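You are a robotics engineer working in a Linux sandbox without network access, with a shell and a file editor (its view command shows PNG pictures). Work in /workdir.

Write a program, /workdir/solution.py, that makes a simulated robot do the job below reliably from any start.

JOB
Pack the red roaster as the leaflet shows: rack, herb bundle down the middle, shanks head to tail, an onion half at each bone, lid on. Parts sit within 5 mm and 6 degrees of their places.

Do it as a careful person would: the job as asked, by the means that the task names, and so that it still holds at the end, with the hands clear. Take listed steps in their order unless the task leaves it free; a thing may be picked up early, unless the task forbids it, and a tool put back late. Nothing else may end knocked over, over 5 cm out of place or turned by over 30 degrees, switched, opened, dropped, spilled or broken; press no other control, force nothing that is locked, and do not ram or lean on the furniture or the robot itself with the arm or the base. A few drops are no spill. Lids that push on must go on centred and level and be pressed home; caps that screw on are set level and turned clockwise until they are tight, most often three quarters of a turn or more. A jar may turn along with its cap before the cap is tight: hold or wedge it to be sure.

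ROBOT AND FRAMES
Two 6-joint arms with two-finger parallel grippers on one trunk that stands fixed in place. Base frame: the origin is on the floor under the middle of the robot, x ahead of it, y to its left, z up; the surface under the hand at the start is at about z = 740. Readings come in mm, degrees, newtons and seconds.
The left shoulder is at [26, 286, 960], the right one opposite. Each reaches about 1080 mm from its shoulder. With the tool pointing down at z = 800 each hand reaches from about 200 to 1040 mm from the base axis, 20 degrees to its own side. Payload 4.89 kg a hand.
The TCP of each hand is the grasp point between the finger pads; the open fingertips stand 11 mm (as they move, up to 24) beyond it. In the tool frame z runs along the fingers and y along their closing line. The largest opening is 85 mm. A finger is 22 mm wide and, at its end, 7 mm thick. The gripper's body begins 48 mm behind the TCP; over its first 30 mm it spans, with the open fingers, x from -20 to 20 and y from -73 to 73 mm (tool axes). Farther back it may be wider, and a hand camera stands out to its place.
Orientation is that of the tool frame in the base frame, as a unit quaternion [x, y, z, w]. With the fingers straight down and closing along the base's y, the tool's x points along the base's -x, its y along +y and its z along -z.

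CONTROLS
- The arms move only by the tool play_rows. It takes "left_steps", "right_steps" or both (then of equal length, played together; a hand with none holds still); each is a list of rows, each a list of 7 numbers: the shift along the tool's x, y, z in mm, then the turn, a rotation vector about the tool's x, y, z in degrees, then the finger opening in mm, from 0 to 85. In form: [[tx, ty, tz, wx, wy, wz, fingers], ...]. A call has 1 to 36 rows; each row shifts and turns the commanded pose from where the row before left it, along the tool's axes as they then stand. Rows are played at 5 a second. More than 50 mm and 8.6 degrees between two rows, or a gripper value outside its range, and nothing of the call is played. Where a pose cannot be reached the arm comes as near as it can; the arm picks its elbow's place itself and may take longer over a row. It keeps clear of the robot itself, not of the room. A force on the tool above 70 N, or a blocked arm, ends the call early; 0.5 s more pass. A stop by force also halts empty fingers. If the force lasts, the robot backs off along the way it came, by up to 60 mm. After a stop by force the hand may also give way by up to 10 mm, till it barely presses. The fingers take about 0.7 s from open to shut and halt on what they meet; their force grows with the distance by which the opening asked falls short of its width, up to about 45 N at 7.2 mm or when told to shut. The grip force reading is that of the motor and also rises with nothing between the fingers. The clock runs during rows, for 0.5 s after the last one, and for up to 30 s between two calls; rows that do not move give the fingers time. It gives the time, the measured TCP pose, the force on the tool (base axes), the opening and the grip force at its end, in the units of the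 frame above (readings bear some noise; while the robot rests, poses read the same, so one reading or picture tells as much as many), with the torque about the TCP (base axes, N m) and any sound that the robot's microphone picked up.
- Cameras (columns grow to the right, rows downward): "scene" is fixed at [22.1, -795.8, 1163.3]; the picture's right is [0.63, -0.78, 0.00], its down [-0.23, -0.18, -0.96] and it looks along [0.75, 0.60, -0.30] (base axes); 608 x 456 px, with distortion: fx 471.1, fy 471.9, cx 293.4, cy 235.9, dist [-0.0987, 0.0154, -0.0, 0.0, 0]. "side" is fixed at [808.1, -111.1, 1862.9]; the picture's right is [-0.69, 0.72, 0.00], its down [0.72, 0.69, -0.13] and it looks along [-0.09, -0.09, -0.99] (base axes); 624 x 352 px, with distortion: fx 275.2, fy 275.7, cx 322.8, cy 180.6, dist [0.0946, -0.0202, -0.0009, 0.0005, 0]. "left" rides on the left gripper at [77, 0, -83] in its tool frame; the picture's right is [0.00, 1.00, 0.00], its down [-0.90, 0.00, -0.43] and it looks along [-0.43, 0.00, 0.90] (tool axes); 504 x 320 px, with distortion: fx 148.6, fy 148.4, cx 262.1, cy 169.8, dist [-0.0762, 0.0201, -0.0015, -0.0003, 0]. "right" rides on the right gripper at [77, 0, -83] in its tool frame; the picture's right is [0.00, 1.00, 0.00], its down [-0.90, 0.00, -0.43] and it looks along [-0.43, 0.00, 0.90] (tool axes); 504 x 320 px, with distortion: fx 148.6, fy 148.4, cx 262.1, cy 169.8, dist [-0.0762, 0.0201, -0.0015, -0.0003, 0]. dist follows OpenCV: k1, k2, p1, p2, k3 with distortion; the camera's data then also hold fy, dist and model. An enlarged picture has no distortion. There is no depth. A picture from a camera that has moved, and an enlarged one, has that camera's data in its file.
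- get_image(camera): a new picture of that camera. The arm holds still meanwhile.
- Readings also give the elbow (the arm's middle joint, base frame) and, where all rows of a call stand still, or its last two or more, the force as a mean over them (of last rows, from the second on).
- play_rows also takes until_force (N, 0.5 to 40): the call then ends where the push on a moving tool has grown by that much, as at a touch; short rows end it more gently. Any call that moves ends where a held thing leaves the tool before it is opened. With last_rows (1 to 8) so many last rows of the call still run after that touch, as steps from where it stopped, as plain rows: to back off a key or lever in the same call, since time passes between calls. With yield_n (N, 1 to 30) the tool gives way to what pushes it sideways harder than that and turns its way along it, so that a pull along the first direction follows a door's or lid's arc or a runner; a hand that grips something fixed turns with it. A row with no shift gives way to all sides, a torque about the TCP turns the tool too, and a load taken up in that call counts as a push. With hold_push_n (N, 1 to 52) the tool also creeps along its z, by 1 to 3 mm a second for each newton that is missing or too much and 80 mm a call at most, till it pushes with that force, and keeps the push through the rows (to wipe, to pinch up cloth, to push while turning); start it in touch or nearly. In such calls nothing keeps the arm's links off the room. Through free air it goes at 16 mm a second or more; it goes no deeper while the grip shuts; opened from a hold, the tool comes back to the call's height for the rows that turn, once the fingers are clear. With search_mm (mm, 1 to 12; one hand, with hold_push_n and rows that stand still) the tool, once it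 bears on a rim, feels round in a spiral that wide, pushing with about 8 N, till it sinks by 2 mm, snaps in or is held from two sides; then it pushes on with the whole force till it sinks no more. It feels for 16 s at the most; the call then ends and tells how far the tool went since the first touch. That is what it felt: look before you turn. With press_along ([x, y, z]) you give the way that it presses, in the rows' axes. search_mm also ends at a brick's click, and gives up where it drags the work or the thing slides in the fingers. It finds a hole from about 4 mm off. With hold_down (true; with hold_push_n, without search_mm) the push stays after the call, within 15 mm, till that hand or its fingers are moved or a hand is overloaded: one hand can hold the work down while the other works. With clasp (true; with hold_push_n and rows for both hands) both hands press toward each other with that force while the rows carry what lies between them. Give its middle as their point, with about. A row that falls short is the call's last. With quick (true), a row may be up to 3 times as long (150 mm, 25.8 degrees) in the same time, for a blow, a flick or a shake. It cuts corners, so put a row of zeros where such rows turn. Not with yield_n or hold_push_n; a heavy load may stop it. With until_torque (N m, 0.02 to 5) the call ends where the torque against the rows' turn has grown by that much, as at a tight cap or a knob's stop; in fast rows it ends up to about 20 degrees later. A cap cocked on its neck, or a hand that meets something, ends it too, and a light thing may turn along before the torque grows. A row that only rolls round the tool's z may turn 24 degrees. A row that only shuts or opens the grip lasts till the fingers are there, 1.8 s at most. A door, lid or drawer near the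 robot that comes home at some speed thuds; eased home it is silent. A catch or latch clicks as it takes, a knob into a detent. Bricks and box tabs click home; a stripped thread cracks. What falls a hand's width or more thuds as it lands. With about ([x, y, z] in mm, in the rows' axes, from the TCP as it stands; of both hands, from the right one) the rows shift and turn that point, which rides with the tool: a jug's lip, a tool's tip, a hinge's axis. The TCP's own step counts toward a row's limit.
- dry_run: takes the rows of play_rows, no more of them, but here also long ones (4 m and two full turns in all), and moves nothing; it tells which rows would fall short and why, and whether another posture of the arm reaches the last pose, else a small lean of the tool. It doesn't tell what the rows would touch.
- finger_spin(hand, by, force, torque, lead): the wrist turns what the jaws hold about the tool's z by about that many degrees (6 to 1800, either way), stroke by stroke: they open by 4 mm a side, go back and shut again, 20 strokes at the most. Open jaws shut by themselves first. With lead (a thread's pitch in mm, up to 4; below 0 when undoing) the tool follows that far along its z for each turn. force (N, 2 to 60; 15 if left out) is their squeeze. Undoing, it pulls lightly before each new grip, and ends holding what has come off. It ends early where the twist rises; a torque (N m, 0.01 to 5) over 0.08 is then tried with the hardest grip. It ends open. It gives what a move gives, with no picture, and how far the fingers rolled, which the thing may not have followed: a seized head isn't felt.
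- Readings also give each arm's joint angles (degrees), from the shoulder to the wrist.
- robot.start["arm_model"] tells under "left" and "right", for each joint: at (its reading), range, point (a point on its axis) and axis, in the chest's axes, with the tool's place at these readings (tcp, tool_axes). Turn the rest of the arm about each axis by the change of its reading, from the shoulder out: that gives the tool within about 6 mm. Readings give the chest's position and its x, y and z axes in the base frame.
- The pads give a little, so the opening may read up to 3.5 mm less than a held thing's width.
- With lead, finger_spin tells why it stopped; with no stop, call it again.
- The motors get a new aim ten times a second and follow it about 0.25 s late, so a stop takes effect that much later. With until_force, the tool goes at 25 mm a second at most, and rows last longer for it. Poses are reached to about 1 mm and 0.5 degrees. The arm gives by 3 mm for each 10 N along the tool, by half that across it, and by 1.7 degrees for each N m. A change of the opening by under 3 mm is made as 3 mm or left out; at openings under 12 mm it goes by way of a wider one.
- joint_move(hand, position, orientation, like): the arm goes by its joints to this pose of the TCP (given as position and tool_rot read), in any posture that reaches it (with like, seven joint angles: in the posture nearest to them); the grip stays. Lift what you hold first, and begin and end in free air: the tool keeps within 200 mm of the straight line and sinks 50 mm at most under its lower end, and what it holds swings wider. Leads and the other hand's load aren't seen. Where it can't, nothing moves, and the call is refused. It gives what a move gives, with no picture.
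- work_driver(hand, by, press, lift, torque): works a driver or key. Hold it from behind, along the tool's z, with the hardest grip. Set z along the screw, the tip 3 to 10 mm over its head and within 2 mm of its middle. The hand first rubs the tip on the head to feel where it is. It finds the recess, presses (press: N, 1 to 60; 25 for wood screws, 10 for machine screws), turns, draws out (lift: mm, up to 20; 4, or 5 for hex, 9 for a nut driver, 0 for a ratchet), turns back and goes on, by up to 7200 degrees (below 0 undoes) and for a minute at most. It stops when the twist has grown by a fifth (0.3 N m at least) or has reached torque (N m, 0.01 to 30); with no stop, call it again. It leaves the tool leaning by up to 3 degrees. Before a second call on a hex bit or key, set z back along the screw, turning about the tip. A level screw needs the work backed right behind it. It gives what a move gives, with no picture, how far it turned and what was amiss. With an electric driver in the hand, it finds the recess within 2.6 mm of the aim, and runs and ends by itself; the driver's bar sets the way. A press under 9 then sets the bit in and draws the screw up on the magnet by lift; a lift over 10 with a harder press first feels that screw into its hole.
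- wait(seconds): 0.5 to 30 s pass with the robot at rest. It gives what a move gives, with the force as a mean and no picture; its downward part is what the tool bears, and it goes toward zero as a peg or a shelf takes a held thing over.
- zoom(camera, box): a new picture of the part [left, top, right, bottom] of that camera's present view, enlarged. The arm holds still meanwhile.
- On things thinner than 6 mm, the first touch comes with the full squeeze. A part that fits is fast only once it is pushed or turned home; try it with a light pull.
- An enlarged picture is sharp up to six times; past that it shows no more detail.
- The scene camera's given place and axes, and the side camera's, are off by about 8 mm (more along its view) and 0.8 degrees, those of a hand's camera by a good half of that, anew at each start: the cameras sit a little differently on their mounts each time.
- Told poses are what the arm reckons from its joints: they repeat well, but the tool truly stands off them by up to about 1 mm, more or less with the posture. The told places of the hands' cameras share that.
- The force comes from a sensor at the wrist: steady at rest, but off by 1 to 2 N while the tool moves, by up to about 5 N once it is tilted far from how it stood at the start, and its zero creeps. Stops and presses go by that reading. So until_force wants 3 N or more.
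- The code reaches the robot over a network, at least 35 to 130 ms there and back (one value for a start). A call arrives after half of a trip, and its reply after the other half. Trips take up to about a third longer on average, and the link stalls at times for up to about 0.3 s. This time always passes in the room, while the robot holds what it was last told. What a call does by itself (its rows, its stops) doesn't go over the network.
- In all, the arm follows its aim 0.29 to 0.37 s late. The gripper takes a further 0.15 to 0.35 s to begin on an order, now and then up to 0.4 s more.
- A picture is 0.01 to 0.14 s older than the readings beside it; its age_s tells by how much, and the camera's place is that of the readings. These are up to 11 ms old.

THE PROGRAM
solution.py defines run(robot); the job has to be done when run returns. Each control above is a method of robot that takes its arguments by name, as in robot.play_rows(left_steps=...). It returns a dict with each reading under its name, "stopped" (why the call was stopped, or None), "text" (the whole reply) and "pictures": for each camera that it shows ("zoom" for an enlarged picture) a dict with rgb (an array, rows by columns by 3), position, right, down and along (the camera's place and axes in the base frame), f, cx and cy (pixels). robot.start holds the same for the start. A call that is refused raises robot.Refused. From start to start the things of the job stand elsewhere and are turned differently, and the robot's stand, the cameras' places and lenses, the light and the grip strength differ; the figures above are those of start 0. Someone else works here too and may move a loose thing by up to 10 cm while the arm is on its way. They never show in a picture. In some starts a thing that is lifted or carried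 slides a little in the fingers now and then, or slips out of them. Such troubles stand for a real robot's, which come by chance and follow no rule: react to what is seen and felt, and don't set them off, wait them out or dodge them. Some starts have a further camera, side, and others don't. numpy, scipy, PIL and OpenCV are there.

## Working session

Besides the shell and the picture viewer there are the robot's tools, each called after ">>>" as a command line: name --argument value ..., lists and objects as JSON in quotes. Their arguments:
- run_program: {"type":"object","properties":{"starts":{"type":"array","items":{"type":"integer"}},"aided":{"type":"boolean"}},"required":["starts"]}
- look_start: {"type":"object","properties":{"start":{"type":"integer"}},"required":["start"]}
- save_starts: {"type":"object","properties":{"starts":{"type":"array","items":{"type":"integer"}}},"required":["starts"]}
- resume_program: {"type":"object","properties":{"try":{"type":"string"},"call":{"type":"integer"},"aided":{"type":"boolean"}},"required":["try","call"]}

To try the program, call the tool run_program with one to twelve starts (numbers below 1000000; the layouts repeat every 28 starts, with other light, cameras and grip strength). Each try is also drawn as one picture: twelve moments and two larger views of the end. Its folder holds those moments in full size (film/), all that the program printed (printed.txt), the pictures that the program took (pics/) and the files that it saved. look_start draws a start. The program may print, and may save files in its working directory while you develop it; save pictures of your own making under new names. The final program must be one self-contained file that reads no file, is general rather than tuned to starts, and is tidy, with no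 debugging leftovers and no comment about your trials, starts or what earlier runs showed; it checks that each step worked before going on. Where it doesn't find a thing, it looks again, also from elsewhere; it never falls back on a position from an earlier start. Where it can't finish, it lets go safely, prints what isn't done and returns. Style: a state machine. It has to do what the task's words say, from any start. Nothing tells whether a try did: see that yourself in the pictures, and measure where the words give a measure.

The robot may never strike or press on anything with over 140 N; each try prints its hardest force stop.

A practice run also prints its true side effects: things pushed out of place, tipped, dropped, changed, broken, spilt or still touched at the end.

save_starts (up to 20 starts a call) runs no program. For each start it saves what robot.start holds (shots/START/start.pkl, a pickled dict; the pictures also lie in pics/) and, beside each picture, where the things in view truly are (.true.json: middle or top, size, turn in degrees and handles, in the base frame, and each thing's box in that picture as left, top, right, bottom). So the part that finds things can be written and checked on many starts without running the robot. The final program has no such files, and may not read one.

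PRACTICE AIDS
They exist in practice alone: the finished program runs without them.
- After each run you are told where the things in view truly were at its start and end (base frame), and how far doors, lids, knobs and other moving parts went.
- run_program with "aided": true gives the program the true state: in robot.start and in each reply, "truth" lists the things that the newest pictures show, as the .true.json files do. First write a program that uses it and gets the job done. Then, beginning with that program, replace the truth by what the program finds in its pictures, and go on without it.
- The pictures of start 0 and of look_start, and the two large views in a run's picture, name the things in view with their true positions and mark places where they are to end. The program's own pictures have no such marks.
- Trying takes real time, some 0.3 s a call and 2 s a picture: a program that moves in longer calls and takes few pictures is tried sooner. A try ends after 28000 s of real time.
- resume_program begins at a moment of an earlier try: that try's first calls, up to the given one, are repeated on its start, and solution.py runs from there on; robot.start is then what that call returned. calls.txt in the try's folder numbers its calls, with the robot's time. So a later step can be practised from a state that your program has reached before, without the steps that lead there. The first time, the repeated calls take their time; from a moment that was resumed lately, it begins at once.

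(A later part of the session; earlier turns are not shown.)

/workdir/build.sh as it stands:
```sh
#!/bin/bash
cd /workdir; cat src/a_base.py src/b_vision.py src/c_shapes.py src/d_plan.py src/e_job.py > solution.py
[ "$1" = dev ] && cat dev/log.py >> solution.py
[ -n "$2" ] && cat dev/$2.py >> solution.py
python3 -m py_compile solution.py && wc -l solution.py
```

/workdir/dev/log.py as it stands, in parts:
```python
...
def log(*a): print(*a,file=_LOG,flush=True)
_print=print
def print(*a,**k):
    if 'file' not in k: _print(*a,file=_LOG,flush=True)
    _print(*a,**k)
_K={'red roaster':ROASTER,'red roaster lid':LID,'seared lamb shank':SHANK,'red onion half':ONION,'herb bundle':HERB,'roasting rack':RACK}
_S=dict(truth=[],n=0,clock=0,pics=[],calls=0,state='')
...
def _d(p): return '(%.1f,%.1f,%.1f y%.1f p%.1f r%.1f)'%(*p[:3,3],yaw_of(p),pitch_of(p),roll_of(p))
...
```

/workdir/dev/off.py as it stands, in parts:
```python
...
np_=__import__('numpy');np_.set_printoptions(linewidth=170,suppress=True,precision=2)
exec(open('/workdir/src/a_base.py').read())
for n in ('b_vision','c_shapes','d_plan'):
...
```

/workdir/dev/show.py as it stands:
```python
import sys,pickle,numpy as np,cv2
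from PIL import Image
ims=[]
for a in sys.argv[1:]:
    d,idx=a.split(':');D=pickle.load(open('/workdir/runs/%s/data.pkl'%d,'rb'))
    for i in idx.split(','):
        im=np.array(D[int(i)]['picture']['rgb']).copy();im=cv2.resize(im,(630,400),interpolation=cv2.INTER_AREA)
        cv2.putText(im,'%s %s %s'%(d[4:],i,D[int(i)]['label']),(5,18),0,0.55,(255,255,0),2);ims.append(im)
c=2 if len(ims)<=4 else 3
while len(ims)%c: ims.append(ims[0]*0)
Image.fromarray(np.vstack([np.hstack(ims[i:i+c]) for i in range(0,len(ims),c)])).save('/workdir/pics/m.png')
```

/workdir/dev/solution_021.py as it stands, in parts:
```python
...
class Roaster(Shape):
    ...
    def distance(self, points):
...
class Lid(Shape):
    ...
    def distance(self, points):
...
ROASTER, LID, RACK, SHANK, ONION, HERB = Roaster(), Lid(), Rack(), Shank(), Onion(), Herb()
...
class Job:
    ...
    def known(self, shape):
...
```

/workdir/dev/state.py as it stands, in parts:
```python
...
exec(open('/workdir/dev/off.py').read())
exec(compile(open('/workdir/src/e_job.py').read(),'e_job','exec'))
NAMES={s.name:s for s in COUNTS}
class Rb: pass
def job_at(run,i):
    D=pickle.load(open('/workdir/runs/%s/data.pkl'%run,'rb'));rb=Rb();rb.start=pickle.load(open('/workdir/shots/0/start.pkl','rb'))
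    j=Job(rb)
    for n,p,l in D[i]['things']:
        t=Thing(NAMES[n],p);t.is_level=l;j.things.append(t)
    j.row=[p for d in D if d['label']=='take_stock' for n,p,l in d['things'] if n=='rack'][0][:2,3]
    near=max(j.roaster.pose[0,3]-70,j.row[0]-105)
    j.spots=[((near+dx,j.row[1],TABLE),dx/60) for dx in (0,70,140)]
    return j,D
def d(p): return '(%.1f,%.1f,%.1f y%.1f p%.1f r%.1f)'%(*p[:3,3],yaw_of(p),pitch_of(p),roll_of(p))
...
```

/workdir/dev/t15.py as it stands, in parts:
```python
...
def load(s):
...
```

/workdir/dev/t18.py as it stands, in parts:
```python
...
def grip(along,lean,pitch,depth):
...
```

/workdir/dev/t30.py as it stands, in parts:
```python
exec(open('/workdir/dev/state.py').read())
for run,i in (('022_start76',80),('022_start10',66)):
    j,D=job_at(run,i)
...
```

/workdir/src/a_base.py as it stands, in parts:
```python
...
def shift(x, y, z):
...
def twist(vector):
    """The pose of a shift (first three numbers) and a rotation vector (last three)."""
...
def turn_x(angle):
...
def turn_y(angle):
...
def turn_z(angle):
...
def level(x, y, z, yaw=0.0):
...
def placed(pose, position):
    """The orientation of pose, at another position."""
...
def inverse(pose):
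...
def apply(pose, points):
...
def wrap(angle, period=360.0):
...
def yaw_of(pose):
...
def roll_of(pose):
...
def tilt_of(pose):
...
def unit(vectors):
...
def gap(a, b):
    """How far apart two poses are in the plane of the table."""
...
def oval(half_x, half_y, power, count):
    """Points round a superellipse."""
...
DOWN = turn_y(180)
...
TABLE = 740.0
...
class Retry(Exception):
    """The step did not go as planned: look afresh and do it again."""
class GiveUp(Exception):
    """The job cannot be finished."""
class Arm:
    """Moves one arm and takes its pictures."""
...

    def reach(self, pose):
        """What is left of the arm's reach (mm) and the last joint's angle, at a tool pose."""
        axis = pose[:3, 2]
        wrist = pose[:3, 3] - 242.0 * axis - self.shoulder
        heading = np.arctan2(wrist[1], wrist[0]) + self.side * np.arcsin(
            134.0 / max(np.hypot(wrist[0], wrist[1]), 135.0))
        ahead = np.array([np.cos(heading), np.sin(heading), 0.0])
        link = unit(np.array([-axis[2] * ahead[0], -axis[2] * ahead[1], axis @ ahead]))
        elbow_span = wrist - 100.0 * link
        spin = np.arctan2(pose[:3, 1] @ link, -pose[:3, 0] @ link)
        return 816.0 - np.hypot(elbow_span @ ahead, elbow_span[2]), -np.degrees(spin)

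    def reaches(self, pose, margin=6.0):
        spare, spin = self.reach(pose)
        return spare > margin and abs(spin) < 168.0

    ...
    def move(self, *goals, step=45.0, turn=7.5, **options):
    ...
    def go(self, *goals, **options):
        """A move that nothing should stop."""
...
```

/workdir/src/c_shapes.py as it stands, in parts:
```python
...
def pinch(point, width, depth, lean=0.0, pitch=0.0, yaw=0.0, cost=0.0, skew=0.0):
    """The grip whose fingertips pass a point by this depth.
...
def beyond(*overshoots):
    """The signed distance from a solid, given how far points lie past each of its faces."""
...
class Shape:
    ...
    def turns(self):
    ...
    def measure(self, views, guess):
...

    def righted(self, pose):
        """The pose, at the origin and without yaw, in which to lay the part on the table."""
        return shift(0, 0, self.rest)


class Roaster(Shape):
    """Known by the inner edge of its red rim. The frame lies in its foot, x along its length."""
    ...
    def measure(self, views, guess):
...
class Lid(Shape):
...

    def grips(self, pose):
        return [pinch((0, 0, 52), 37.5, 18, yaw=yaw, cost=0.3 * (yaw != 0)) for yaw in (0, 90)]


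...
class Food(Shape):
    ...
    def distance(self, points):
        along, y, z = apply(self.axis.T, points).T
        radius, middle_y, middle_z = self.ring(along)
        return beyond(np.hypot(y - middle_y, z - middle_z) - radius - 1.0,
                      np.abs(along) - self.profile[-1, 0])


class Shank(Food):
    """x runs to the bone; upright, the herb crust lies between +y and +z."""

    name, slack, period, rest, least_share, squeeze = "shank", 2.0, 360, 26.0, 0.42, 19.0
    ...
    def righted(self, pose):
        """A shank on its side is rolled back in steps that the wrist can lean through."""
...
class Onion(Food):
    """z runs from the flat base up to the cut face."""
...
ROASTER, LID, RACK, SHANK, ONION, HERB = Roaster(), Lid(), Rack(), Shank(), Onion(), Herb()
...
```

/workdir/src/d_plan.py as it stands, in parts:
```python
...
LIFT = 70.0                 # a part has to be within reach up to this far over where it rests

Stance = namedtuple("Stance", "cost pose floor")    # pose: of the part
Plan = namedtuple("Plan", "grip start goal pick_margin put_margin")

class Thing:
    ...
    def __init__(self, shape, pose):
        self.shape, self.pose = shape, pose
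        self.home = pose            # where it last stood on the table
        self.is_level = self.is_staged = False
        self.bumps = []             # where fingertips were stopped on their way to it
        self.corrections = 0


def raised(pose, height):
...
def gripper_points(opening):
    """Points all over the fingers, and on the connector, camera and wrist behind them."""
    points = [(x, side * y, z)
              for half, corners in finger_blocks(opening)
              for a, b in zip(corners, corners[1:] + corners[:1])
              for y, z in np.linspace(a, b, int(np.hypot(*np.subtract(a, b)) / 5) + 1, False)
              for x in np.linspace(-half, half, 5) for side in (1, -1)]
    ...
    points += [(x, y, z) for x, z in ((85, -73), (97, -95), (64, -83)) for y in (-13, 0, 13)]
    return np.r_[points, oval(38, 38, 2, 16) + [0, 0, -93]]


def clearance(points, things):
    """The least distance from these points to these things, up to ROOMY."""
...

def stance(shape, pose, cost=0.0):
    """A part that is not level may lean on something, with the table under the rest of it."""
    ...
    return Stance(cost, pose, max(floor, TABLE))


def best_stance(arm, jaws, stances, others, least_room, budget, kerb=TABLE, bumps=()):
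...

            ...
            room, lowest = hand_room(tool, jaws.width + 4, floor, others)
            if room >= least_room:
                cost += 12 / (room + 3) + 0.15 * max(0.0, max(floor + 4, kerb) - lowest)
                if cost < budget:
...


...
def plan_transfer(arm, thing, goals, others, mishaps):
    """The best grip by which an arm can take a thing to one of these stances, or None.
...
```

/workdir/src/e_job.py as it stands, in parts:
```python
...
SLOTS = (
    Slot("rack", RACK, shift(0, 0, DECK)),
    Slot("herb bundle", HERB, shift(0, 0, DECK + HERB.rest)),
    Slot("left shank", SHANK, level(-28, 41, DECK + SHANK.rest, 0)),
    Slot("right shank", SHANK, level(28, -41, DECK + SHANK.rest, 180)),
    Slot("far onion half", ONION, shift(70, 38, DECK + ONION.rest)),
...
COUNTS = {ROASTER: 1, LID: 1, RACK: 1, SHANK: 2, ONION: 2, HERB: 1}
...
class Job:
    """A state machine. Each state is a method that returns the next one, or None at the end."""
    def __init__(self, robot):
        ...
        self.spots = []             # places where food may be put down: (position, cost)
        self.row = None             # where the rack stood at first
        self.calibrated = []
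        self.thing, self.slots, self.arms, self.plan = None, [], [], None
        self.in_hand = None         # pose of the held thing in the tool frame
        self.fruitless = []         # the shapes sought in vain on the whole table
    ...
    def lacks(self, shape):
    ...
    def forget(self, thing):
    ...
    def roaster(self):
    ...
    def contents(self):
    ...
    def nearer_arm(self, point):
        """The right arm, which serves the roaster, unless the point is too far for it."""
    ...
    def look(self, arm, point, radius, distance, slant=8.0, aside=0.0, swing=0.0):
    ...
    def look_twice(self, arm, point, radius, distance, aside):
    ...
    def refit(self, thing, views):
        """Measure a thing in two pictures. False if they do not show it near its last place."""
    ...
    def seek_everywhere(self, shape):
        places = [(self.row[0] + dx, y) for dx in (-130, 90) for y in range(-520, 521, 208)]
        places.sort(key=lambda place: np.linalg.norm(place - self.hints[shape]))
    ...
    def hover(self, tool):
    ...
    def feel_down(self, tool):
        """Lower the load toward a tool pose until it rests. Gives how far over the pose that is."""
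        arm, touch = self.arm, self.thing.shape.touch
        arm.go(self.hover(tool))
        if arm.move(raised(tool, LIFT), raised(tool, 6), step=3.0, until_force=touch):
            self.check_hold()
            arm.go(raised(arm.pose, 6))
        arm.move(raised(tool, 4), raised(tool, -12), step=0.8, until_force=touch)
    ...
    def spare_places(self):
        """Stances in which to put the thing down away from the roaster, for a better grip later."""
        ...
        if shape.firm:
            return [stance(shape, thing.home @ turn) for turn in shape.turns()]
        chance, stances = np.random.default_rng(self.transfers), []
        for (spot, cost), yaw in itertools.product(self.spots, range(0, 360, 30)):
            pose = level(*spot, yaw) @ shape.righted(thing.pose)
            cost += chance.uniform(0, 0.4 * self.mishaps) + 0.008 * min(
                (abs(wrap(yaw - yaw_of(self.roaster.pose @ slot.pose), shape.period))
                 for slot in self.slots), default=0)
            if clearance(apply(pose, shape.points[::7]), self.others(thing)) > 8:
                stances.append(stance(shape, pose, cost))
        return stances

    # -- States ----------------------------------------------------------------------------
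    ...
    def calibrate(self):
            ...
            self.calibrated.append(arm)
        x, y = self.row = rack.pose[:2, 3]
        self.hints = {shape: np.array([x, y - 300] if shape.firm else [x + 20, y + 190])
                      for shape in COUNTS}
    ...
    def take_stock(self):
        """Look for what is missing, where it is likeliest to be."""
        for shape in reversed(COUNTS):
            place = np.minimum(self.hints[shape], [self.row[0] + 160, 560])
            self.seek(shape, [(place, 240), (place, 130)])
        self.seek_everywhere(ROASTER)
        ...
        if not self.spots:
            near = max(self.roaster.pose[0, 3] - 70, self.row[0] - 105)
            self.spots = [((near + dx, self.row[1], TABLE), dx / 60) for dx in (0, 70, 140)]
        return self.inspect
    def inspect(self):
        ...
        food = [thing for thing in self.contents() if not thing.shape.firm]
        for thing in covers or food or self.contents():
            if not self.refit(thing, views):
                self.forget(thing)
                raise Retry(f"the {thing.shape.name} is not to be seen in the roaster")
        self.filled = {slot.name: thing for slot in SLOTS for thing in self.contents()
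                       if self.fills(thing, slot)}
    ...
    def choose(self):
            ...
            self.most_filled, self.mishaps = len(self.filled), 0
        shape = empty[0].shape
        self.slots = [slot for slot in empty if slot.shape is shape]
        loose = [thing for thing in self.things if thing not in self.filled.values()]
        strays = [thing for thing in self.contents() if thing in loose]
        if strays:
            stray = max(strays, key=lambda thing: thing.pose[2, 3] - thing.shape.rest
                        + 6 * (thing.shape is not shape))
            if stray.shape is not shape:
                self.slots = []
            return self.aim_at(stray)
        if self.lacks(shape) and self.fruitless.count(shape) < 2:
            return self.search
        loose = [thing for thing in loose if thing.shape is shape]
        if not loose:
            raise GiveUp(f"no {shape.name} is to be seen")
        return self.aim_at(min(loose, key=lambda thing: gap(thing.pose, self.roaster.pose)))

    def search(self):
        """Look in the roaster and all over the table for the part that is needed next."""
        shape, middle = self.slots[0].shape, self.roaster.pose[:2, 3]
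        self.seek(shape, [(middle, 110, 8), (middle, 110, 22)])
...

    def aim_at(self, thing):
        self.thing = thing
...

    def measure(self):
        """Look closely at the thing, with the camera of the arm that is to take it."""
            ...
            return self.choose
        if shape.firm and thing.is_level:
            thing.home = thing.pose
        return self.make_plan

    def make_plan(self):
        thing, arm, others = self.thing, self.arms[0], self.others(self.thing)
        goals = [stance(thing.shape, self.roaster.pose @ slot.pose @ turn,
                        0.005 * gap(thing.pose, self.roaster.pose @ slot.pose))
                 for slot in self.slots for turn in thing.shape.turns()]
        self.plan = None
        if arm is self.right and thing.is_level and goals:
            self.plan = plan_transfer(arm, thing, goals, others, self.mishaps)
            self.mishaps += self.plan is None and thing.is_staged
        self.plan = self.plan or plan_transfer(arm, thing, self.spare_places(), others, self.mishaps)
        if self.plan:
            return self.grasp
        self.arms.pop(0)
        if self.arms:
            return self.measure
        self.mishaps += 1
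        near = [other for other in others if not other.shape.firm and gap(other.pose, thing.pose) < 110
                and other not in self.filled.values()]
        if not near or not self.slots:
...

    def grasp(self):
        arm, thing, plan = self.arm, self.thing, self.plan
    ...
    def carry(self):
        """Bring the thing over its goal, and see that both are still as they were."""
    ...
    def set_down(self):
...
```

```bash
cd /workdir && python3 - <<'EOF'
import pickle
s=pickle.load(open('shots/0/start.pkl','rb'))
print(s['arm_model']['right'])
EOF
python3 - <<'EOF'
import re
p='/workdir/src/c_shapes.py';s=open(p).read()
s=s.replace('''    def righted(self, pose):
        """The pose, at the origin and without yaw, in which to lay the part on the table."""
        return shift(0, 0, self.rest)

''','')
s=s.replace('''        return beyond(np.hypot(y - middle_y, z - middle_z) - radius - 1.0,
                      np.abs(along) - self.profile[-1, 0])
''','''        return beyond(np.hypot(y - middle_y, z - middle_z) - radius - 1.0,
                      np.abs(along) - self.profile[-1, 0])

    def layings(self, pose):
        """Orientations in which to lay the part down, each with a cost for not being upright."""
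        return [(np.eye(4), 0.0)]
''')
s=s.replace('''    def righted(self, pose):
        """A shank on its side is rolled back in steps that the wrist can lean through."""
        roll = roll_of(pose)
        rolled = turn_x(0.0 if abs(roll) < 58 else roll - np.sign(roll) * min(56, abs(roll) / 2 + 12))
        return shift(0, 0, -apply(rolled, self.points)[:, 2].min()) @ rolled
''','''    def layings(self, pose):
        """A shank on its side is rolled back in steps that the wrist can lean through."""
        roll = roll_of(pose)
        step = roll if abs(roll) < 58 else np.sign(roll) * min(56, abs(roll) / 2 + 12)
        return [(turn_x(roll - part * step), 8 * (1 - part))
                for part in ((1, 0.5, 0) if abs(roll) > 15 else (1,))]
''')
s=s.replace('''    def grips(self, pose):
        """The higher the fingertips, the more room they leave and the less sure is their hold."""
''','''    def layings(self, pose):
        """Let go on the edge of its base, an onion half falls back onto it."""
        if tilt_of(pose) < 30:
            return super().layings(pose)
        tilts = (0, 20, 35, 45, 50, 55)
        return [(turn_y(sign * tilt), (tilt / 25) ** 2) for tilt in tilts for sign in (1, -1)] + [
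            (placed(pose, (0, 0, 0)), 25.0)]

    def grips(self, pose):
        """The higher the fingertips, the more room they leave and the less sure is their hold."""
        if tilt_of(pose) >= 30:
            return [pinch((0, 0, along), 45.5, depth, 0, pitch, 0, 0.2 * (8 - depth))
                    for along, depth, pitch in itertools.product((-5, -10), (8, 4), range(-180, 180, 6))]
''')
open(p,'w').write(s)
p='/workdir/src/d_plan.py';s=open(p).read()
s=s.replace('''        self.home = pose            # where it last stood on the table
''','')
s=s.replace('''    return np.r_[points, oval(38, 38, 2, 16) + [0, 0, -93]]''','''    wrist = [oval(radius, radius, 2, 16) + [0, 0, z] for radius, z in WRIST]
    return np.concatenate([points, *wrist])''')
s=s.replace('''
Stance = namedtuple''','''WRIST = ((38, -93), (42, -130), (42, -170), (62, -210), (62, -260))     # radius and z

Stance = namedtuple''')
open(p,'w').write(s)

p='/workdir/src/e_job.py';s=open(p).read()
s=s.replace('''        self.row = None             # where the rack stood at first
''','''        self.homes = {}             # where the rack and the lid stood on the table
''')
s=s.replace('''        self.thing, self.slots, self.arms, self.plan = None, [], [], None
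''','''        self.slots = []             # the empty slots of the step in hand
        self.queue = []             # things to move for that step: the first that can be is taken
        self.thing, self.arms, self.plan = None, [], None
''')
s=s.replace('''        places = [(self.row[0] + dx, y)''','''        places = [(self.homes[RACK][0, 3] + dx, y)''')
s=s.replace('''        arm, touch = self.arm, self.thing.shape.touch
        arm.go(self.hover(tool))
        if arm.move(raised(tool, LIFT), raised(tool, 6), step=3.0, until_force=touch):
''','''        arm, touch = self.arm, self.thing.shape.touch
        clear = LIFT if self.mishaps or any(map(self.lacks, COUNTS)) else 35.0
        arm.go(self.hover(tool), raised(tool, LIFT), raised(tool, clear), step=15)
        if arm.move(raised(tool, 6), step=3.0, until_force=touch):
''')
s=s.replace('''            return [stance(shape, thing.home @ turn) for turn in shape.turns()]
        chance, stances = np.random.default_rng(self.transfers), []
        for (spot, cost), yaw in itertools.product(self.spots, range(0, 360, 30)):
            pose = level(*spot, yaw) @ shape.righted(thing.pose)
            cost += chance.uniform(0, 0.4 * self.mishaps) + 0.008 * min(
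                (abs(wrap(yaw - yaw_of(self.roaster.pose @ slot.pose), shape.period))
                 for slot in self.slots), default=0)
            if clearance(apply(pose, shape.points[::7]), self.others(thing)) > 8:
                stances.append(stance(shape, pose, cost))
        return stances
''','''            return [stance(shape, self.homes[shape] @ turn) for turn in shape.turns()
                    if shape in self.homes]
        chance, stances = np.random.default_rng(self.transfers), []
        yaws = [yaw_of(self.roaster.pose @ slot.pose) for slot in self.slots if slot.shape is shape]
        for (spot, cost), (laying, lean_cost), yaw in itertools.product(
                self.spots, shape.layings(thing.pose), range(0, 360, 30)):
            pose = raised(level(*spot, yaw), -apply(laying, shape.points)[:, 2].min()) @ laying
            turn = min((abs(wrap(yaw - wanted, shape.period)) for wanted in yaws), default=0)
            cost += lean_cost + 0.008 * turn + chance.uniform(0, 0.4 * self.mishaps)
            if clearance(apply(pose, shape.points[::7]), self.others(thing)) > 8:
                stances.append(Stance(cost, pose, spot[2]))
        return stances
''')
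s=s.replace('''        x, y = self.row = rack.pose[:2, 3]
''','''        self.homes[RACK] = rack.pose
        x, y = rack.pose[:2, 3]
''')
s=s.replace('''        for shape in reversed(COUNTS):
            place = np.minimum(self.hints[shape], [self.row[0] + 160, 560])
''','''        x, y = self.homes[RACK][:2, 3]
        for shape in reversed(COUNTS):
            place = np.minimum(self.hints[shape], [x + 160, 560])
''')
s=s.replace('''self.row[0] - 105)
            self.spots = [((near + dx, self.row[1], TABLE)''','''x - 105)
            self.spots = [((near + dx, y, TABLE)''')
s=s.replace('''        for thing in covers or food or self.contents():
            if not self.refit(thing, views):
                self.forget(thing)
                raise Retry(f"the {thing.shape.name} is not to be seen in the roaster")
''','''        lost = [thing for thing in covers or food or self.contents() if not self.refit(thing, views)]
        for thing in lost:
            self.forget(thing)
        if lost:
            raise Retry(f"the {lost[0].shape.name} is not where it was in the roaster")
''')
a=s.index('        shape = empty[0].shape\n');b=s.index('    def search(self):')
s=s[:a]+'''        shape = empty[0].shape
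        self.slots = [slot for slot in empty if slot.shape is shape]
        later = SLOTS[SLOTS.index(self.slots[-1]) + 1:]
        for slot in later:
            if slot.shape is not shape:
                self.filled.pop(slot.name, None)
        loose = [thing for thing in self.things if thing not in self.filled.values()]
        strays = [thing for thing in self.contents() if thing in loose]
        if strays:
            strays.sort(key=lambda thing: thing.shape.rest - thing.pose[2, 3] + 6 * (thing.shape is shape))
            return self.line_up(strays, self.contents())
        if self.lacks(shape) and self.fruitless.count(shape) < 2:
            return self.search
        wanted = sorted((thing for thing in loose if thing.shape is shape),
                        key=lambda thing: gap(thing.pose, self.roaster.pose))
        if not wanted:
            raise GiveUp(f"no {shape.name} is to be seen")
        return self.line_up(wanted[:1], loose)

'''+s[b:]
a=s.index('    def aim_at(self, thing):');b=s.index('    def measure(self):')
s=s[:a]+'''    def line_up(self, wanted, neighbours):
        """Queue the things that should be moved, then the food that may be in their way."""
        near = [thing for thing in neighbours if not thing.shape.firm and thing not in wanted
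                and gap(thing.pose, wanted[0].pose) < 110]
        self.queue = wanted + sorted(near, key=lambda thing: gap(thing.pose, wanted[0].pose))
        return self.aim

    def aim(self):
        """Turn to the next thing in the queue, and rank the arms for it."""
        if not self.queue:
            raise Retry(f"no way to go on with the {self.slots[0].name}")
        thing = self.thing = self.queue.pop(0)
        first = self.right if thing.shape.firm else self.nearer_arm(thing.pose[:3, 3])
        self.arms = [first, self.left if first is self.right else self.right]
        if len(thing.bumps) // 8 % 2:
            self.arms.reverse()
        return self.measure

'''+s[b:]
s=s.replace('''        if shape.firm and thing.is_level:
            thing.home = thing.pose
''','''        if shape.firm and thing.is_level and thing.pose[2, 3] < TABLE + 20:
            self.homes[shape] = thing.pose
''')
a=s.index('    def make_plan(self):');b=s.index('    def grasp(self):')
s=s[:a]+'''    def make_plan(self):
        """Plan to take the thing to its slot if it is due, else to a spare place."""
        thing, shape, arm, others = self.thing, self.thing.shape, self.arms[0], self.others(self.thing)
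        places = [self.roaster.pose @ slot.pose for slot in self.slots if slot.shape is shape]
        goals = [stance(shape, place @ turn, 0.005 * gap(thing.pose, place))
                 for place in places for turn in shape.turns()]
        self.plan = None
        if goals and arm is self.right and (thing.is_level or shape.firm) \\
                and thing not in self.filled.values():
            self.plan = plan_transfer(arm, thing, goals, others, self.mishaps)
            self.mishaps += self.plan is None and thing.is_staged
        self.plan = self.plan or plan_transfer(arm, thing, self.spare_places(), others, self.mishaps)
        if self.plan:
            return self.grasp
        self.arms.pop(0)
        return self.measure if self.arms else self.aim

'''+s[b:]
open(p,'w').write(s)
p='/workdir/dev/log.py';s=open(p).read()
s=s.replace('''    if 'file' not in k: _print(*a,file=_LOG,flush=True)
    _print(*a,**k)''','''    if 'file' not in k: _print(*a,file=_LOG,flush=True)
    if not str(a[0]).startswith('Setback'): _print(*a,**k)''')
open(p,'w').write(s)
EOF
grep -n "self.row\|aim_at\|\.home\b\|righted" src/*.py dev/state.py
```

```text
{'at': [-1.39, 4.99, 0.0, 95.2, 100.16, 89.96, -1.34], 'range': [[-170.0, 170.0], [-95.0, 112.0], [0.0, 0.0], [2.0, 164.0], [-66.0, 273.0], [-170.0, 170.0], [-175.0, 175.0]], 'point': [[60.0, -420.0, 0.0], [63.4, -282.0, 0.0], [63.4, -282.0, 0.0], [97.1, -413.9, 423.4], [482.8, -423.3, 354.1], [485.9, -296.3, 354.1], [585.8, -298.7, 254.0]], 'axis': [[0.0, 0.0, 1.0], [0.0243, 0.9997, 0.0], [0.0, 0.0, 0.0], [0.0243, 0.9997, 0.0], [-0.0243, -0.9997, 0.0], [-0.9997, 0.0243, 0.0005], [-0.0004, 0.0008, -1.0]], 'slides': [False, False, False, False, False, False, False], 'tcp': [585.8, -298.6, 112.0], 'tool_axes': [[-1.0, 0.0009, 0.0004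], [0.0009, 1.0, 0.0008], [-0.0004, 0.0008, -1.0]]}
```

```bash
cd /workdir && python3 - <<'EOF'
p='/workdir/src/a_base.py';s=open(p).read()
a=s.index('    def reach(self, pose):');b=s.index('    def reaches(self')
s=s[:a]+'''    def wrist(self, pose):
        """The middles of the three wrist joints at a tool pose, from the tool to the forearm."""
        axis = pose[:3, 2]
        last = pose[:3, 3] - 242.0 * axis
        x, y, _ = last - self.shoulder
        heading = np.arctan2(y, x) + self.side * np.arcsin(134.0 / max(np.hypot(x, y), 135.0))
        cos, sin = np.cos(heading), np.sin(heading)
        middle = last - 100.0 * unit(np.array([-axis[2] * cos, -axis[2] * sin, axis[:2] @ (cos, sin)]))
        return np.array([last, middle, middle + self.side * 134.0 * np.array([-sin, cos, 0.0])])

    def reach(self, pose):
        """What is left of the arm's reach (mm) and the last joint's angle, at a tool pose."""
        last, middle, first = self.wrist(pose)
        x, y, _ = (last - middle) @ pose[:3, :3]
        return 816.0 - np.linalg.norm(first - self.shoulder), -np.degrees(np.arctan2(y, -x))

'''+s[b:]
open(p,'w').write(s)
p='/workdir/src/d_plan.py';s=open(p).read()
s=s.replace('''WRIST = ((38, -93), (42, -130), (42, -170), (62, -210), (62, -260))     # radius and z
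''','''WRIST = 70.0                # room needed round the middle of a wrist joint
''')
s=s.replace('''    wrist = [oval(radius, radius, 2, 16) + [0, 0, z] for radius, z in WRIST]
    return np.concatenate([points, *wrist])''','''    return np.concatenate([points] + [oval(40, 40, 2, 16) + [0, 0, z] for z in (-93, -135, -175)])''')
s=s.replace('''def stance(shape, pose, cost=0.0):''','''def wrist_is_clear(arm, tool, things):
    joints = arm.wrist(tool)
    lowest = joints[:, 2].min() - WRIST
    return lowest > TABLE + 105 or lowest > TABLE and all(
        thing.shape.distance(apply(inverse(thing.pose), joints)).min() > WRIST for thing in things)


def stance(shape, pose, cost=0.0):''')
s=s.replace('''            if room >= least_room:
''','''            if room >= least_room and wrist_is_clear(arm, tool, others):
''')
open(p,'w').write(s)
EOF
sed -i 's/    j.row=\[p for d in D if d\[.label.\]==.take_stock. for n,p,l in d\[.things.\] if n==.rack.\]\[0\]\[:2,3\]/    j.homes[RACK]=[p for d in D if d["label"]=="take_stock" for n,p,l in d["things"] if n=="rack"][0];j.row=j.homes[RACK][:2,3]/' dev/state.py
cat > dev/t31.py <<'EOF'
exec(open('/workdir/dev/state.py').read())
import importlib.util
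old={};exec(open('/workdir/dev/solution_021.py').read(),old)
rb=Rb();rb.start=pickle.load(open('/workdir/shots/0/start.pkl','rb'))
g=np.random.default_rng(0)
for n in('left','right'):
    A,B=Arm(rb,n),old['Arm'](rb,n);e=[]
    for k in range(200):
        p=twist(np.r_[g.uniform([500,-400,760],[1000,400,1000]),g.uniform(-40,40,2),0])@turn_z(g.uniform(-180,180))@DOWN
        e.append(np.subtract(A.reach(p),B.reach(p)))
    print(np.abs(e).max(0),A.wrist(A.pose))
def show(j,p): 
    if not p: return None
    a,b=p.start@p.grip.entry.tool,p.goal@p.grip.hold.tool
    return 'pick %s spin %.0f | put %s spin %.0f | goal %s tilt %.0f'%(d(a@DOWN),j.right.reach(a)[1],d(b@DOWN),j.right.reach(b)[1],d(p.goal),tilt_of(p.goal))
for run,i in (('022_start76',80),('022_start10',66)):
    j,D=job_at(run,i)
    t=j.thing=[t for t in j.contents() if t.shape is SHANK and not t.is_level][0];t0=time.time()
    print(show(j,plan_transfer(j.right,t,j.spare_places(),j.others(t),0)),time.time()-t0)
    j.things=[x for x in j.things if x.shape not in(SHANK,HERB)]
    t=j.thing=j.known(ONION)[0]
    for where in (t.pose[:3,3],np.add(j.spots[0][0],[0,0,14]),j.roaster.pose[:3,3]+[0,0,27]):
        t.pose=shift(*where)@turn_x(180);t0=time.time()
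        print(show(j,plan_transfer(j.right,t,j.spare_places(),j.others(t),0)),time.time()-t0)
EOF
python3 dev/t31.py
```

```text
[0. 0.] [[ 537.2   159.5  1272.6 ]
 [ 440.32  184.28 1272.6 ]
 [ 473.53  314.1  1272.6 ]]
[0. 0.] [[ 585.9  -298.6  1314.  ]
 [ 485.93 -296.22 1314.  ]
 [ 482.74 -430.18 1314.  ]]
pick (910.6,-160.3,794.0 y16.7 p-11.2 r25.0) spin 17 | put (850.8,14.2,781.4 y-0.0 p-0.0 r25.0) spin -15 | goal (826.8,24.1,765.3 y180.0 p-0.0 r82.8) tilt 83 7.260266304016113
None 6.075900554656982
pick (826.8,24.1,777.9 y20.0 p-0.0 r-0.0) spin -1 | put (826.8,24.1,777.9 y30.0 p-0.0 r0.0) spin 9 | goal (826.8,24.1,754.0 y-150.0 p-0.0 r180.0) tilt 180 5.684337139129639
pick (896.8,-179.9,790.8 y5.0 p-0.0 r-0.0) spin -2 | put (826.8,24.1,777.9 y30.0 p-0.0 r0.0) spin 9 | goal (826.8,24.1,754.0 y-150.0 p-0.0 r180.0) tilt 180 5.724808931350708
pick (792.5,-184.8,797.2 y19.0 p9.1 r12.2) spin 14 | put (740.9,9.8,781.0 y5.8 p24.4 r13.7) spin -11 | goal (709.9,15.4,765.0 y180.0 p-0.0 r87.6) tilt 88 8.10282826423645
pick (834.8,247.4,782.7 y35.0 p-60.0 r-0.0) spin 1 | put (699.5,33.3,765.1 y120.0 p65.0 r0.0) spin 65 | goal (709.9,15.4,765.0 y120.0 p-55.0 r0.0) tilt 55 5.70557427406311
pick (709.9,15.4,777.9 y25.0 p-0.0 r-0.0) spin 1 | put (709.9,15.4,777.9 y30.0 p-0.0 r0.0) spin 6 | goal (709.9,15.4,754.0 y-150.0 p-0.0 r180.0) tilt 180 6.161176443099976
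pick (779.9,-176.8,785.9 y10.0 p-0.0 r-0.0) spin 1 | put (709.9,15.4,772.9 y30.0 p-0.0 r0.0) spin 6 | goal (709.9,15.4,754.0 y-150.0 p-0.0 r180.0) tilt 180 6.445757150650024
```

```bash
cd /workdir && cat > dev/exp.py <<'EOF'

# ---- experiment: let an onion half go at a tilt
_E=dict(todo=[52,58,64,70,78,86,94],n=0)
_choose=Job.choose
def _gen(s,pose): return [pinch((0,0,al),45.5,dp,0,pt,0,0.2*(8-dp)) for al,dp,pt in itertools.product((-5,),(8,4),range(-180,180,6))]
def _exp(s):
    if 'rack' not in s.filled: return _choose(s)
    if not _E['todo'] or not s.known(ONION): return s.finish
    Onion.grips=_gen
    t=s.thing=min(s.known(ONION),key=lambda t:t.pose[1,3]);arm=s.right
    v=s.look_twice(arm,t.pose[:3,3],50,230,25);s.refit(t,v)
    r=_E['todo'].pop(0);spot=s.spots[2*_E['n']][0];st=[]
    for yaw in range(0,360,30):
        for sg in(1,-1):
            l=turn_y(sg*r);st.append(Stance(0,raised(level(*spot,yaw),-apply(l,ONION.points)[:,2].min())@l,TABLE))
    s.plan=plan_transfer(arm,t,st,s.others(t),0);log('EXP',r,s.plan and (_d(s.plan.start@s.plan.grip.hold.tool@DOWN),_d(s.plan.goal@s.plan.grip.hold.tool@DOWN)))
    if not s.plan: return s.choose
    s.grasp();s.carry();s.set_down()
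    _S['state']='exp';p=np.add(spot,[0,0,14]);s.look_twice(arm,p,70,230,25)
    u=min((u for u in _S['truth'] if 'onion' in u['name']),key=lambda u:np.hypot(*(np.array(u['centre'])-p)[:2]))
    _print('EXP',r,u['centre'],u['tilt']);log('EXP result',r,u)
    t.pose=shift(*u['centre'])
    if u['tilt']>10:
        p=np.array(u['centre'],float)
        for sl,sw in((8,0),(35,-70),(35,0),(35,70)): s.look(arm,p,45,200,sl,swing=sw)
        s.things.remove(t);_E['n']+=1
        if _E['n']==1: _E['todo']=[100]
    return s.choose
Job.choose=_exp
EOF
./build.sh dev exp
```

```text
1811 solution.py
```

>>> run_program --starts '[10,30]' --aided true

```text
start 10: the program ran to its end; ended at 148 s after 89 calls; force stops 0; side effects: none; picture: runs/023_start10/film.png
truly, at the start (base frame, mm): red roaster middle [779.0, -176.0, 784.0], turned -90.0 degrees; roasting rack middle [805.0, 15.0, 771.0], turned -93.0 degrees; seared lamb shank middle [717.0, 237.0, 778.0], turned 166.0 degrees; red onion half middle [845.0, 254.0, 766.0], turned -70.0 degrees; seared lamb shank middle [762.0, 152.0, 778.0], turned -1.0 degrees; red onion half middle [908.0, 157.0, 766.0], turned 146.0 degrees; herb bundle middle [924.0, 267.0, 761.0], turned 38.0 degrees; red roaster lid middle [800.0, -388.0, 770.0], turned -85.0 degrees
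truly, at the end (base frame, mm): red roaster middle [779.0, -176.0, 784.0], turned -90.0 degrees; roasting rack middle [779.0, -175.0, 775.0], turned -90.0 degrees; seared lamb shank middle [717.0, 237.0, 778.0], turned 166.0 degrees; red onion half middle [845.0, 254.0, 766.0], turned -70.0 degrees; seared lamb shank middle [762.0, 152.0, 778.0], turned -1.0 degrees; red onion half middle [908.0, 157.0, 766.0], turned 146.0 degrees; herb bundle middle [924.0, 267.0, 761.0], turned 38.0 degrees; red roaster lid middle [800.0, -388.0, 770.0], turned -85.0 degrees
Not in place: herb bundle, left shank, right shank, far onion half, near onion half, lid

start 30: the program ran to its end; ended at 281 s after 143 calls; force stops 0; side effects: none; picture: runs/023_start30/film.png
truly, at the start (base frame, mm): red roaster middle [718.0, -278.0, 784.0], turned -90.0 degrees; roasting rack middle [669.0, -90.0, 771.0], turned -89.0 degrees; seared lamb shank middle [685.0, 231.0, 762.0], turned 155.0 degrees; red onion half middle [775.0, 140.0, 766.0], turned -88.0 degrees; seared lamb shank middle [656.0, 57.0, 778.0], turned 2.0 degrees; red onion half middle [759.0, 44.0, 766.0], turned -91.0 degrees; herb bundle middle [914.0, 136.0, 761.0], turned -112.0 degrees; red roaster lid middle [754.0, -501.0, 770.0], turned -91.0 degrees; white prep board middle [746.0, 100.0, 746.0], turned -88.0 degrees
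truly, at the end (base frame, mm): red roaster middle [717.0, -278.0, 784.0], turned -90.0 degrees; roasting rack middle [718.0, -279.0, 775.0], turned -90.0 degrees; seared lamb shank middle [685.0, 231.0, 762.0], turned 155.0 degrees; red onion half middle [775.0, 140.0, 766.0], turned -88.0 degrees; seared lamb shank middle [656.0, 57.0, 778.0], turned 2.0 degrees; red onion half middle [667.0, -77.0, 760.0], turned -51.0 degrees; herb bundle middle [914.0, 136.0, 761.0], turned -112.0 degrees; red roaster lid middle [754.0, -501.0, 770.0], turned -91.0 degrees
EXP 52 [623.0, -91.0, 754.0] 0
EXP 58 [627.0, -101.0, 754.0] 0
EXP 64 [667.0, -77.0, 760.0] 120
Not in place: herb bundle, left shank, right shank, far onion half, near onion half, lid
```

```bash
cd /workdir && grep -n "EXP" runs/023_start10/log.txt | cut -c1-200; grep -A22 "^EXP [0-9]" runs/023_start30/log.txt | grep "EXP\|rests\|let go\|fit1\|#" | cut -c1-220; tail -1 runs/023_start30/log.txt; python3 - <<'EOF'
import pickle
D=pickle.load(open('/workdir/runs/023_start30/data.pkl','rb'));print([(i,d['label']) for i,d in enumerate(D)][-16:])
EOF
```

```text
43:EXP 52 None
45:EXP 58 None
47:EXP 64 None
49:EXP 70 None
51:EXP 78 None
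53:EXP 86 None
55:EXP 94 None
EXP 52 ('(754.1,42.5,778.0 y21.3 p-18.0 r-0.0)', '(652.6,-85.2,776.7 y30.0 p34.0 r0.0)')
    #69 r 19 rows ask 61.5 -> [736.6, 35.8, 835.1] F [0.1, 0.5, 0.6] w 61.2 f 0.2 
   fit1 onion half pic 27 share 0.66 delta [-0.2  0.1  0.5  0.   0.  -1.6]  ERR(-0.0,0.5,0.5 y0.0 t0) guess  ERR(0.2,0.5,0.0 y0.0 t0)
    #71 r 25 rows ask 61.5 -> [754.7, 42.1, 778.3] F [0.2, 0.0, 0.1] w 61.2 f 0.0 
    #72 r 3 rows ask 39.0 -> [754.7, 42.0, 778.5] F [-0.1, 0.2, 0.4] w 45.6 f 32.2 
   fit1 onion half pic 28 share 0.94 delta [-1.8  0.1  1.1  0.   1.2  0. ]  ERR(-1.4,-0.4,2.2 y0.0 t52) guess  ERR(-1.1,-0.4,0.1 y0.0 t52)
    #77 r 22 rows ask 39.0 -> [653.3, -85.3, 782.5] F [-0.1, -0.4, -0.2] w 45.6 f 31.7 
    #78 r 23 rows ask 39.0 -> [652.3, -84.8, 777.3] F [0.1, -0.4, 1.0] w 45.6 f 31.8 stopped in row 11 (right hand): the force on the tool changed by as much as was asked; the
   rests 0.7 over; off [ 1.   0.4 -0.2  0.1 -0.2 -0.1]  ERR(-0.5,-0.2,0.6 y0.0 t52)
    #79 r 3 rows ask 62.6 -> [652.3, -84.8, 777.4] F [0.3, -0.1, 0.1] w 62.4 f 0.0 
   let go at (646.5,-88.2,765.6 y30.1 p51.8 r-0.0)  ERR(23.5,2.8,11.6 y0.0 t0)
EXP result 52 {'name': 'red onion half', 'centre': [623.0, -91.0, 754.0], 'size': [46.0, 46.0, 28.0], 'yaw': -106.0, 'tilt': 0, 'foot_top_z': [740.0, 768.0]}
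EXP 58 ('(616.6,-93.5,765.3 y17.5 p-24.0 r-0.0)', '(652.3,-85.3,777.1 y30.0 p34.0 r0.0)')
    #91 r 23 rows ask 61.5 -> [593.5, -100.4, 819.1] F [0.2, 0.3, 0.5] w 62.4 f 0.1 
   fit1 onion half pic 33 share 0.93 delta [-1.1  0.9  0.8  0.   0.1 -0.2]  ERR(-0.8,0.2,0.8 y0.0 t0) guess  ERR(0.5,-0.3,0.0 y0.0 t0)
    #93 r 24 rows ask 61.5 -> [616.7, -93.4, 764.1] F [0.2, 0.0, 0.5] w 62.4 f 0.1 
    #94 r 3 rows ask 39.0 -> [616.6, -93.4, 765.1] F [-0.1, 0.3, 2.8] w 46.0 f 31.5 
   fit1 onion half pic 34 share 0.93 delta [-1.4  0.1  0.6 -0.   0.6  0. ]  ERR(-1.2,-0.1,2.1 y0.0 t58) guess  ERR(-0.9,-0.1,0.6 y0.0 t58)
    #99 r 22 rows ask 39.0 -> [652.2, -85.2, 783.3] F [0.0, -0.7, -0.5] w 46.0 f 32.1 
    #100 r 23 rows ask 39.0 -> [651.6, -85.6, 778.5] F [-0.2, -0.9, 0.5] w 46.0 f 32.0 stopped in row 10 (right hand): the force on the tool changed by as much as was asked; the
   rests 1.5 over; off [ 1.3  0.1 -0.9 -0.3  0.4  0.1]  ERR(-1.3,-0.4,0.5 y0.0 t59)
    #101 r 3 rows ask 63.0 -> [651.6, -85.6, 778.5] F [-0.2, -0.3, -0.2] w 63.6 f 0.0 
   let go at (646.7,-88.4,766.5 y30.2 p58.4 r0.4)  ERR(19.7,12.6,12.5 y0.0 t0)
EXP result 58 {'name': 'red onion half', 'centre': [627.0, -101.0, 754.0], 'size': [46.0, 46.0, 28.0], 'yaw': -89.0, 'tilt': 0, 'foot_top_z': [740.0, 768.0]}
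EXP 64 ('(620.4,-104.4,765.3 y18.6 p-24.0 r-0.0)', '(653.4,-84.7,776.2 y30.0 p40.0 r0.0)')
    #113 r 23 rows ask 61.5 -> [597.8, -111.6, 819.9] F [-0.3, 0.2, 0.8] w 60.4 f 0.1 
   fit1 onion half pic 39 share 0.92 delta [-0.8  0.6  0.8  0.   0.1 -0.4]  ERR(-0.7,-0.7,0.8 y0.0 t0) guess  ERR(0.3,-1.0,0.0 y0.0 t0)
    #115 r 24 rows ask 61.5 -> [620.6, -103.8, 765.0] F [0.3, 0.3, 0.7] w 60.4 f 0.1 
    #116 r 3 rows ask 39.0 -> [620.6, -104.1, 765.2] F [0.1, -0.1, 0.8] w 46.0 f 31.4 
   fit1 onion half pic 40 share 0.92 delta [-1.9  0.3  0.8 -0.   0.5  0. ]  ERR(-0.6,0.2,3.2 y0.0 t64) guess  ERR(-0.3,0.0,1.1 y0.0 t64)
    #121 r 22 rows ask 39.0 -> [653.5, -84.4, 782.0] F [-0.3, -0.6, -0.5] w 46.0 f 31.7 
    #122 r 23 rows ask 39.0 -> [653.4, -84.5, 777.1] F [-0.5, -0.7, 1.0] w 46.0 f 31.8 stopped in row 11 (right hand): the force on the tool changed by as much as was asked; the
   rests 1.2 over; off [ 0.7  0.1 -1.  -0.1  0.1  0.3]  ERR(-0.7,-1.0,0.9 y0.0 t64)
    #123 r 3 rows ask 63.0 -> [653.4, -84.5, 777.1] F [-0.4, -0.7, -0.2] w 63.6 f 0.1 
   let go at (647.3,-88.0,765.9 y29.5 p64.1 r-0.3)  ERR(-19.7,-11.0,5.9 y0.0 t120)
EXP result 64 {'name': 'red onion half', 'centre': [667.0, -77.0, 760.0], 'size': [46.0, 46.0, 28.0], 'yaw': -51.0, 'tilt': 120, 'foot_top_z': [728.0, 792.0]}
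EXP 100 None
END t=280 real 304 setbacks 0 transfers 1 pics 49
[(33, 'grasp'), (34, 'carry'), (35, 'exp'), (36, 'exp'), (37, 'exp'), (38, 'exp'), (39, 'grasp'), (40, 'carry'), (41, 'exp'), (42, 'exp'), (43, 'exp'), (44, 'exp'), (45, 'exp'), (46, 'exp'), (47, 'exp'), (48, 'exp')]
```

```bash
cd /workdir && python3 dev/show.py 023_start30:40,43,44,45,46,47
```

```text
(no output)
```

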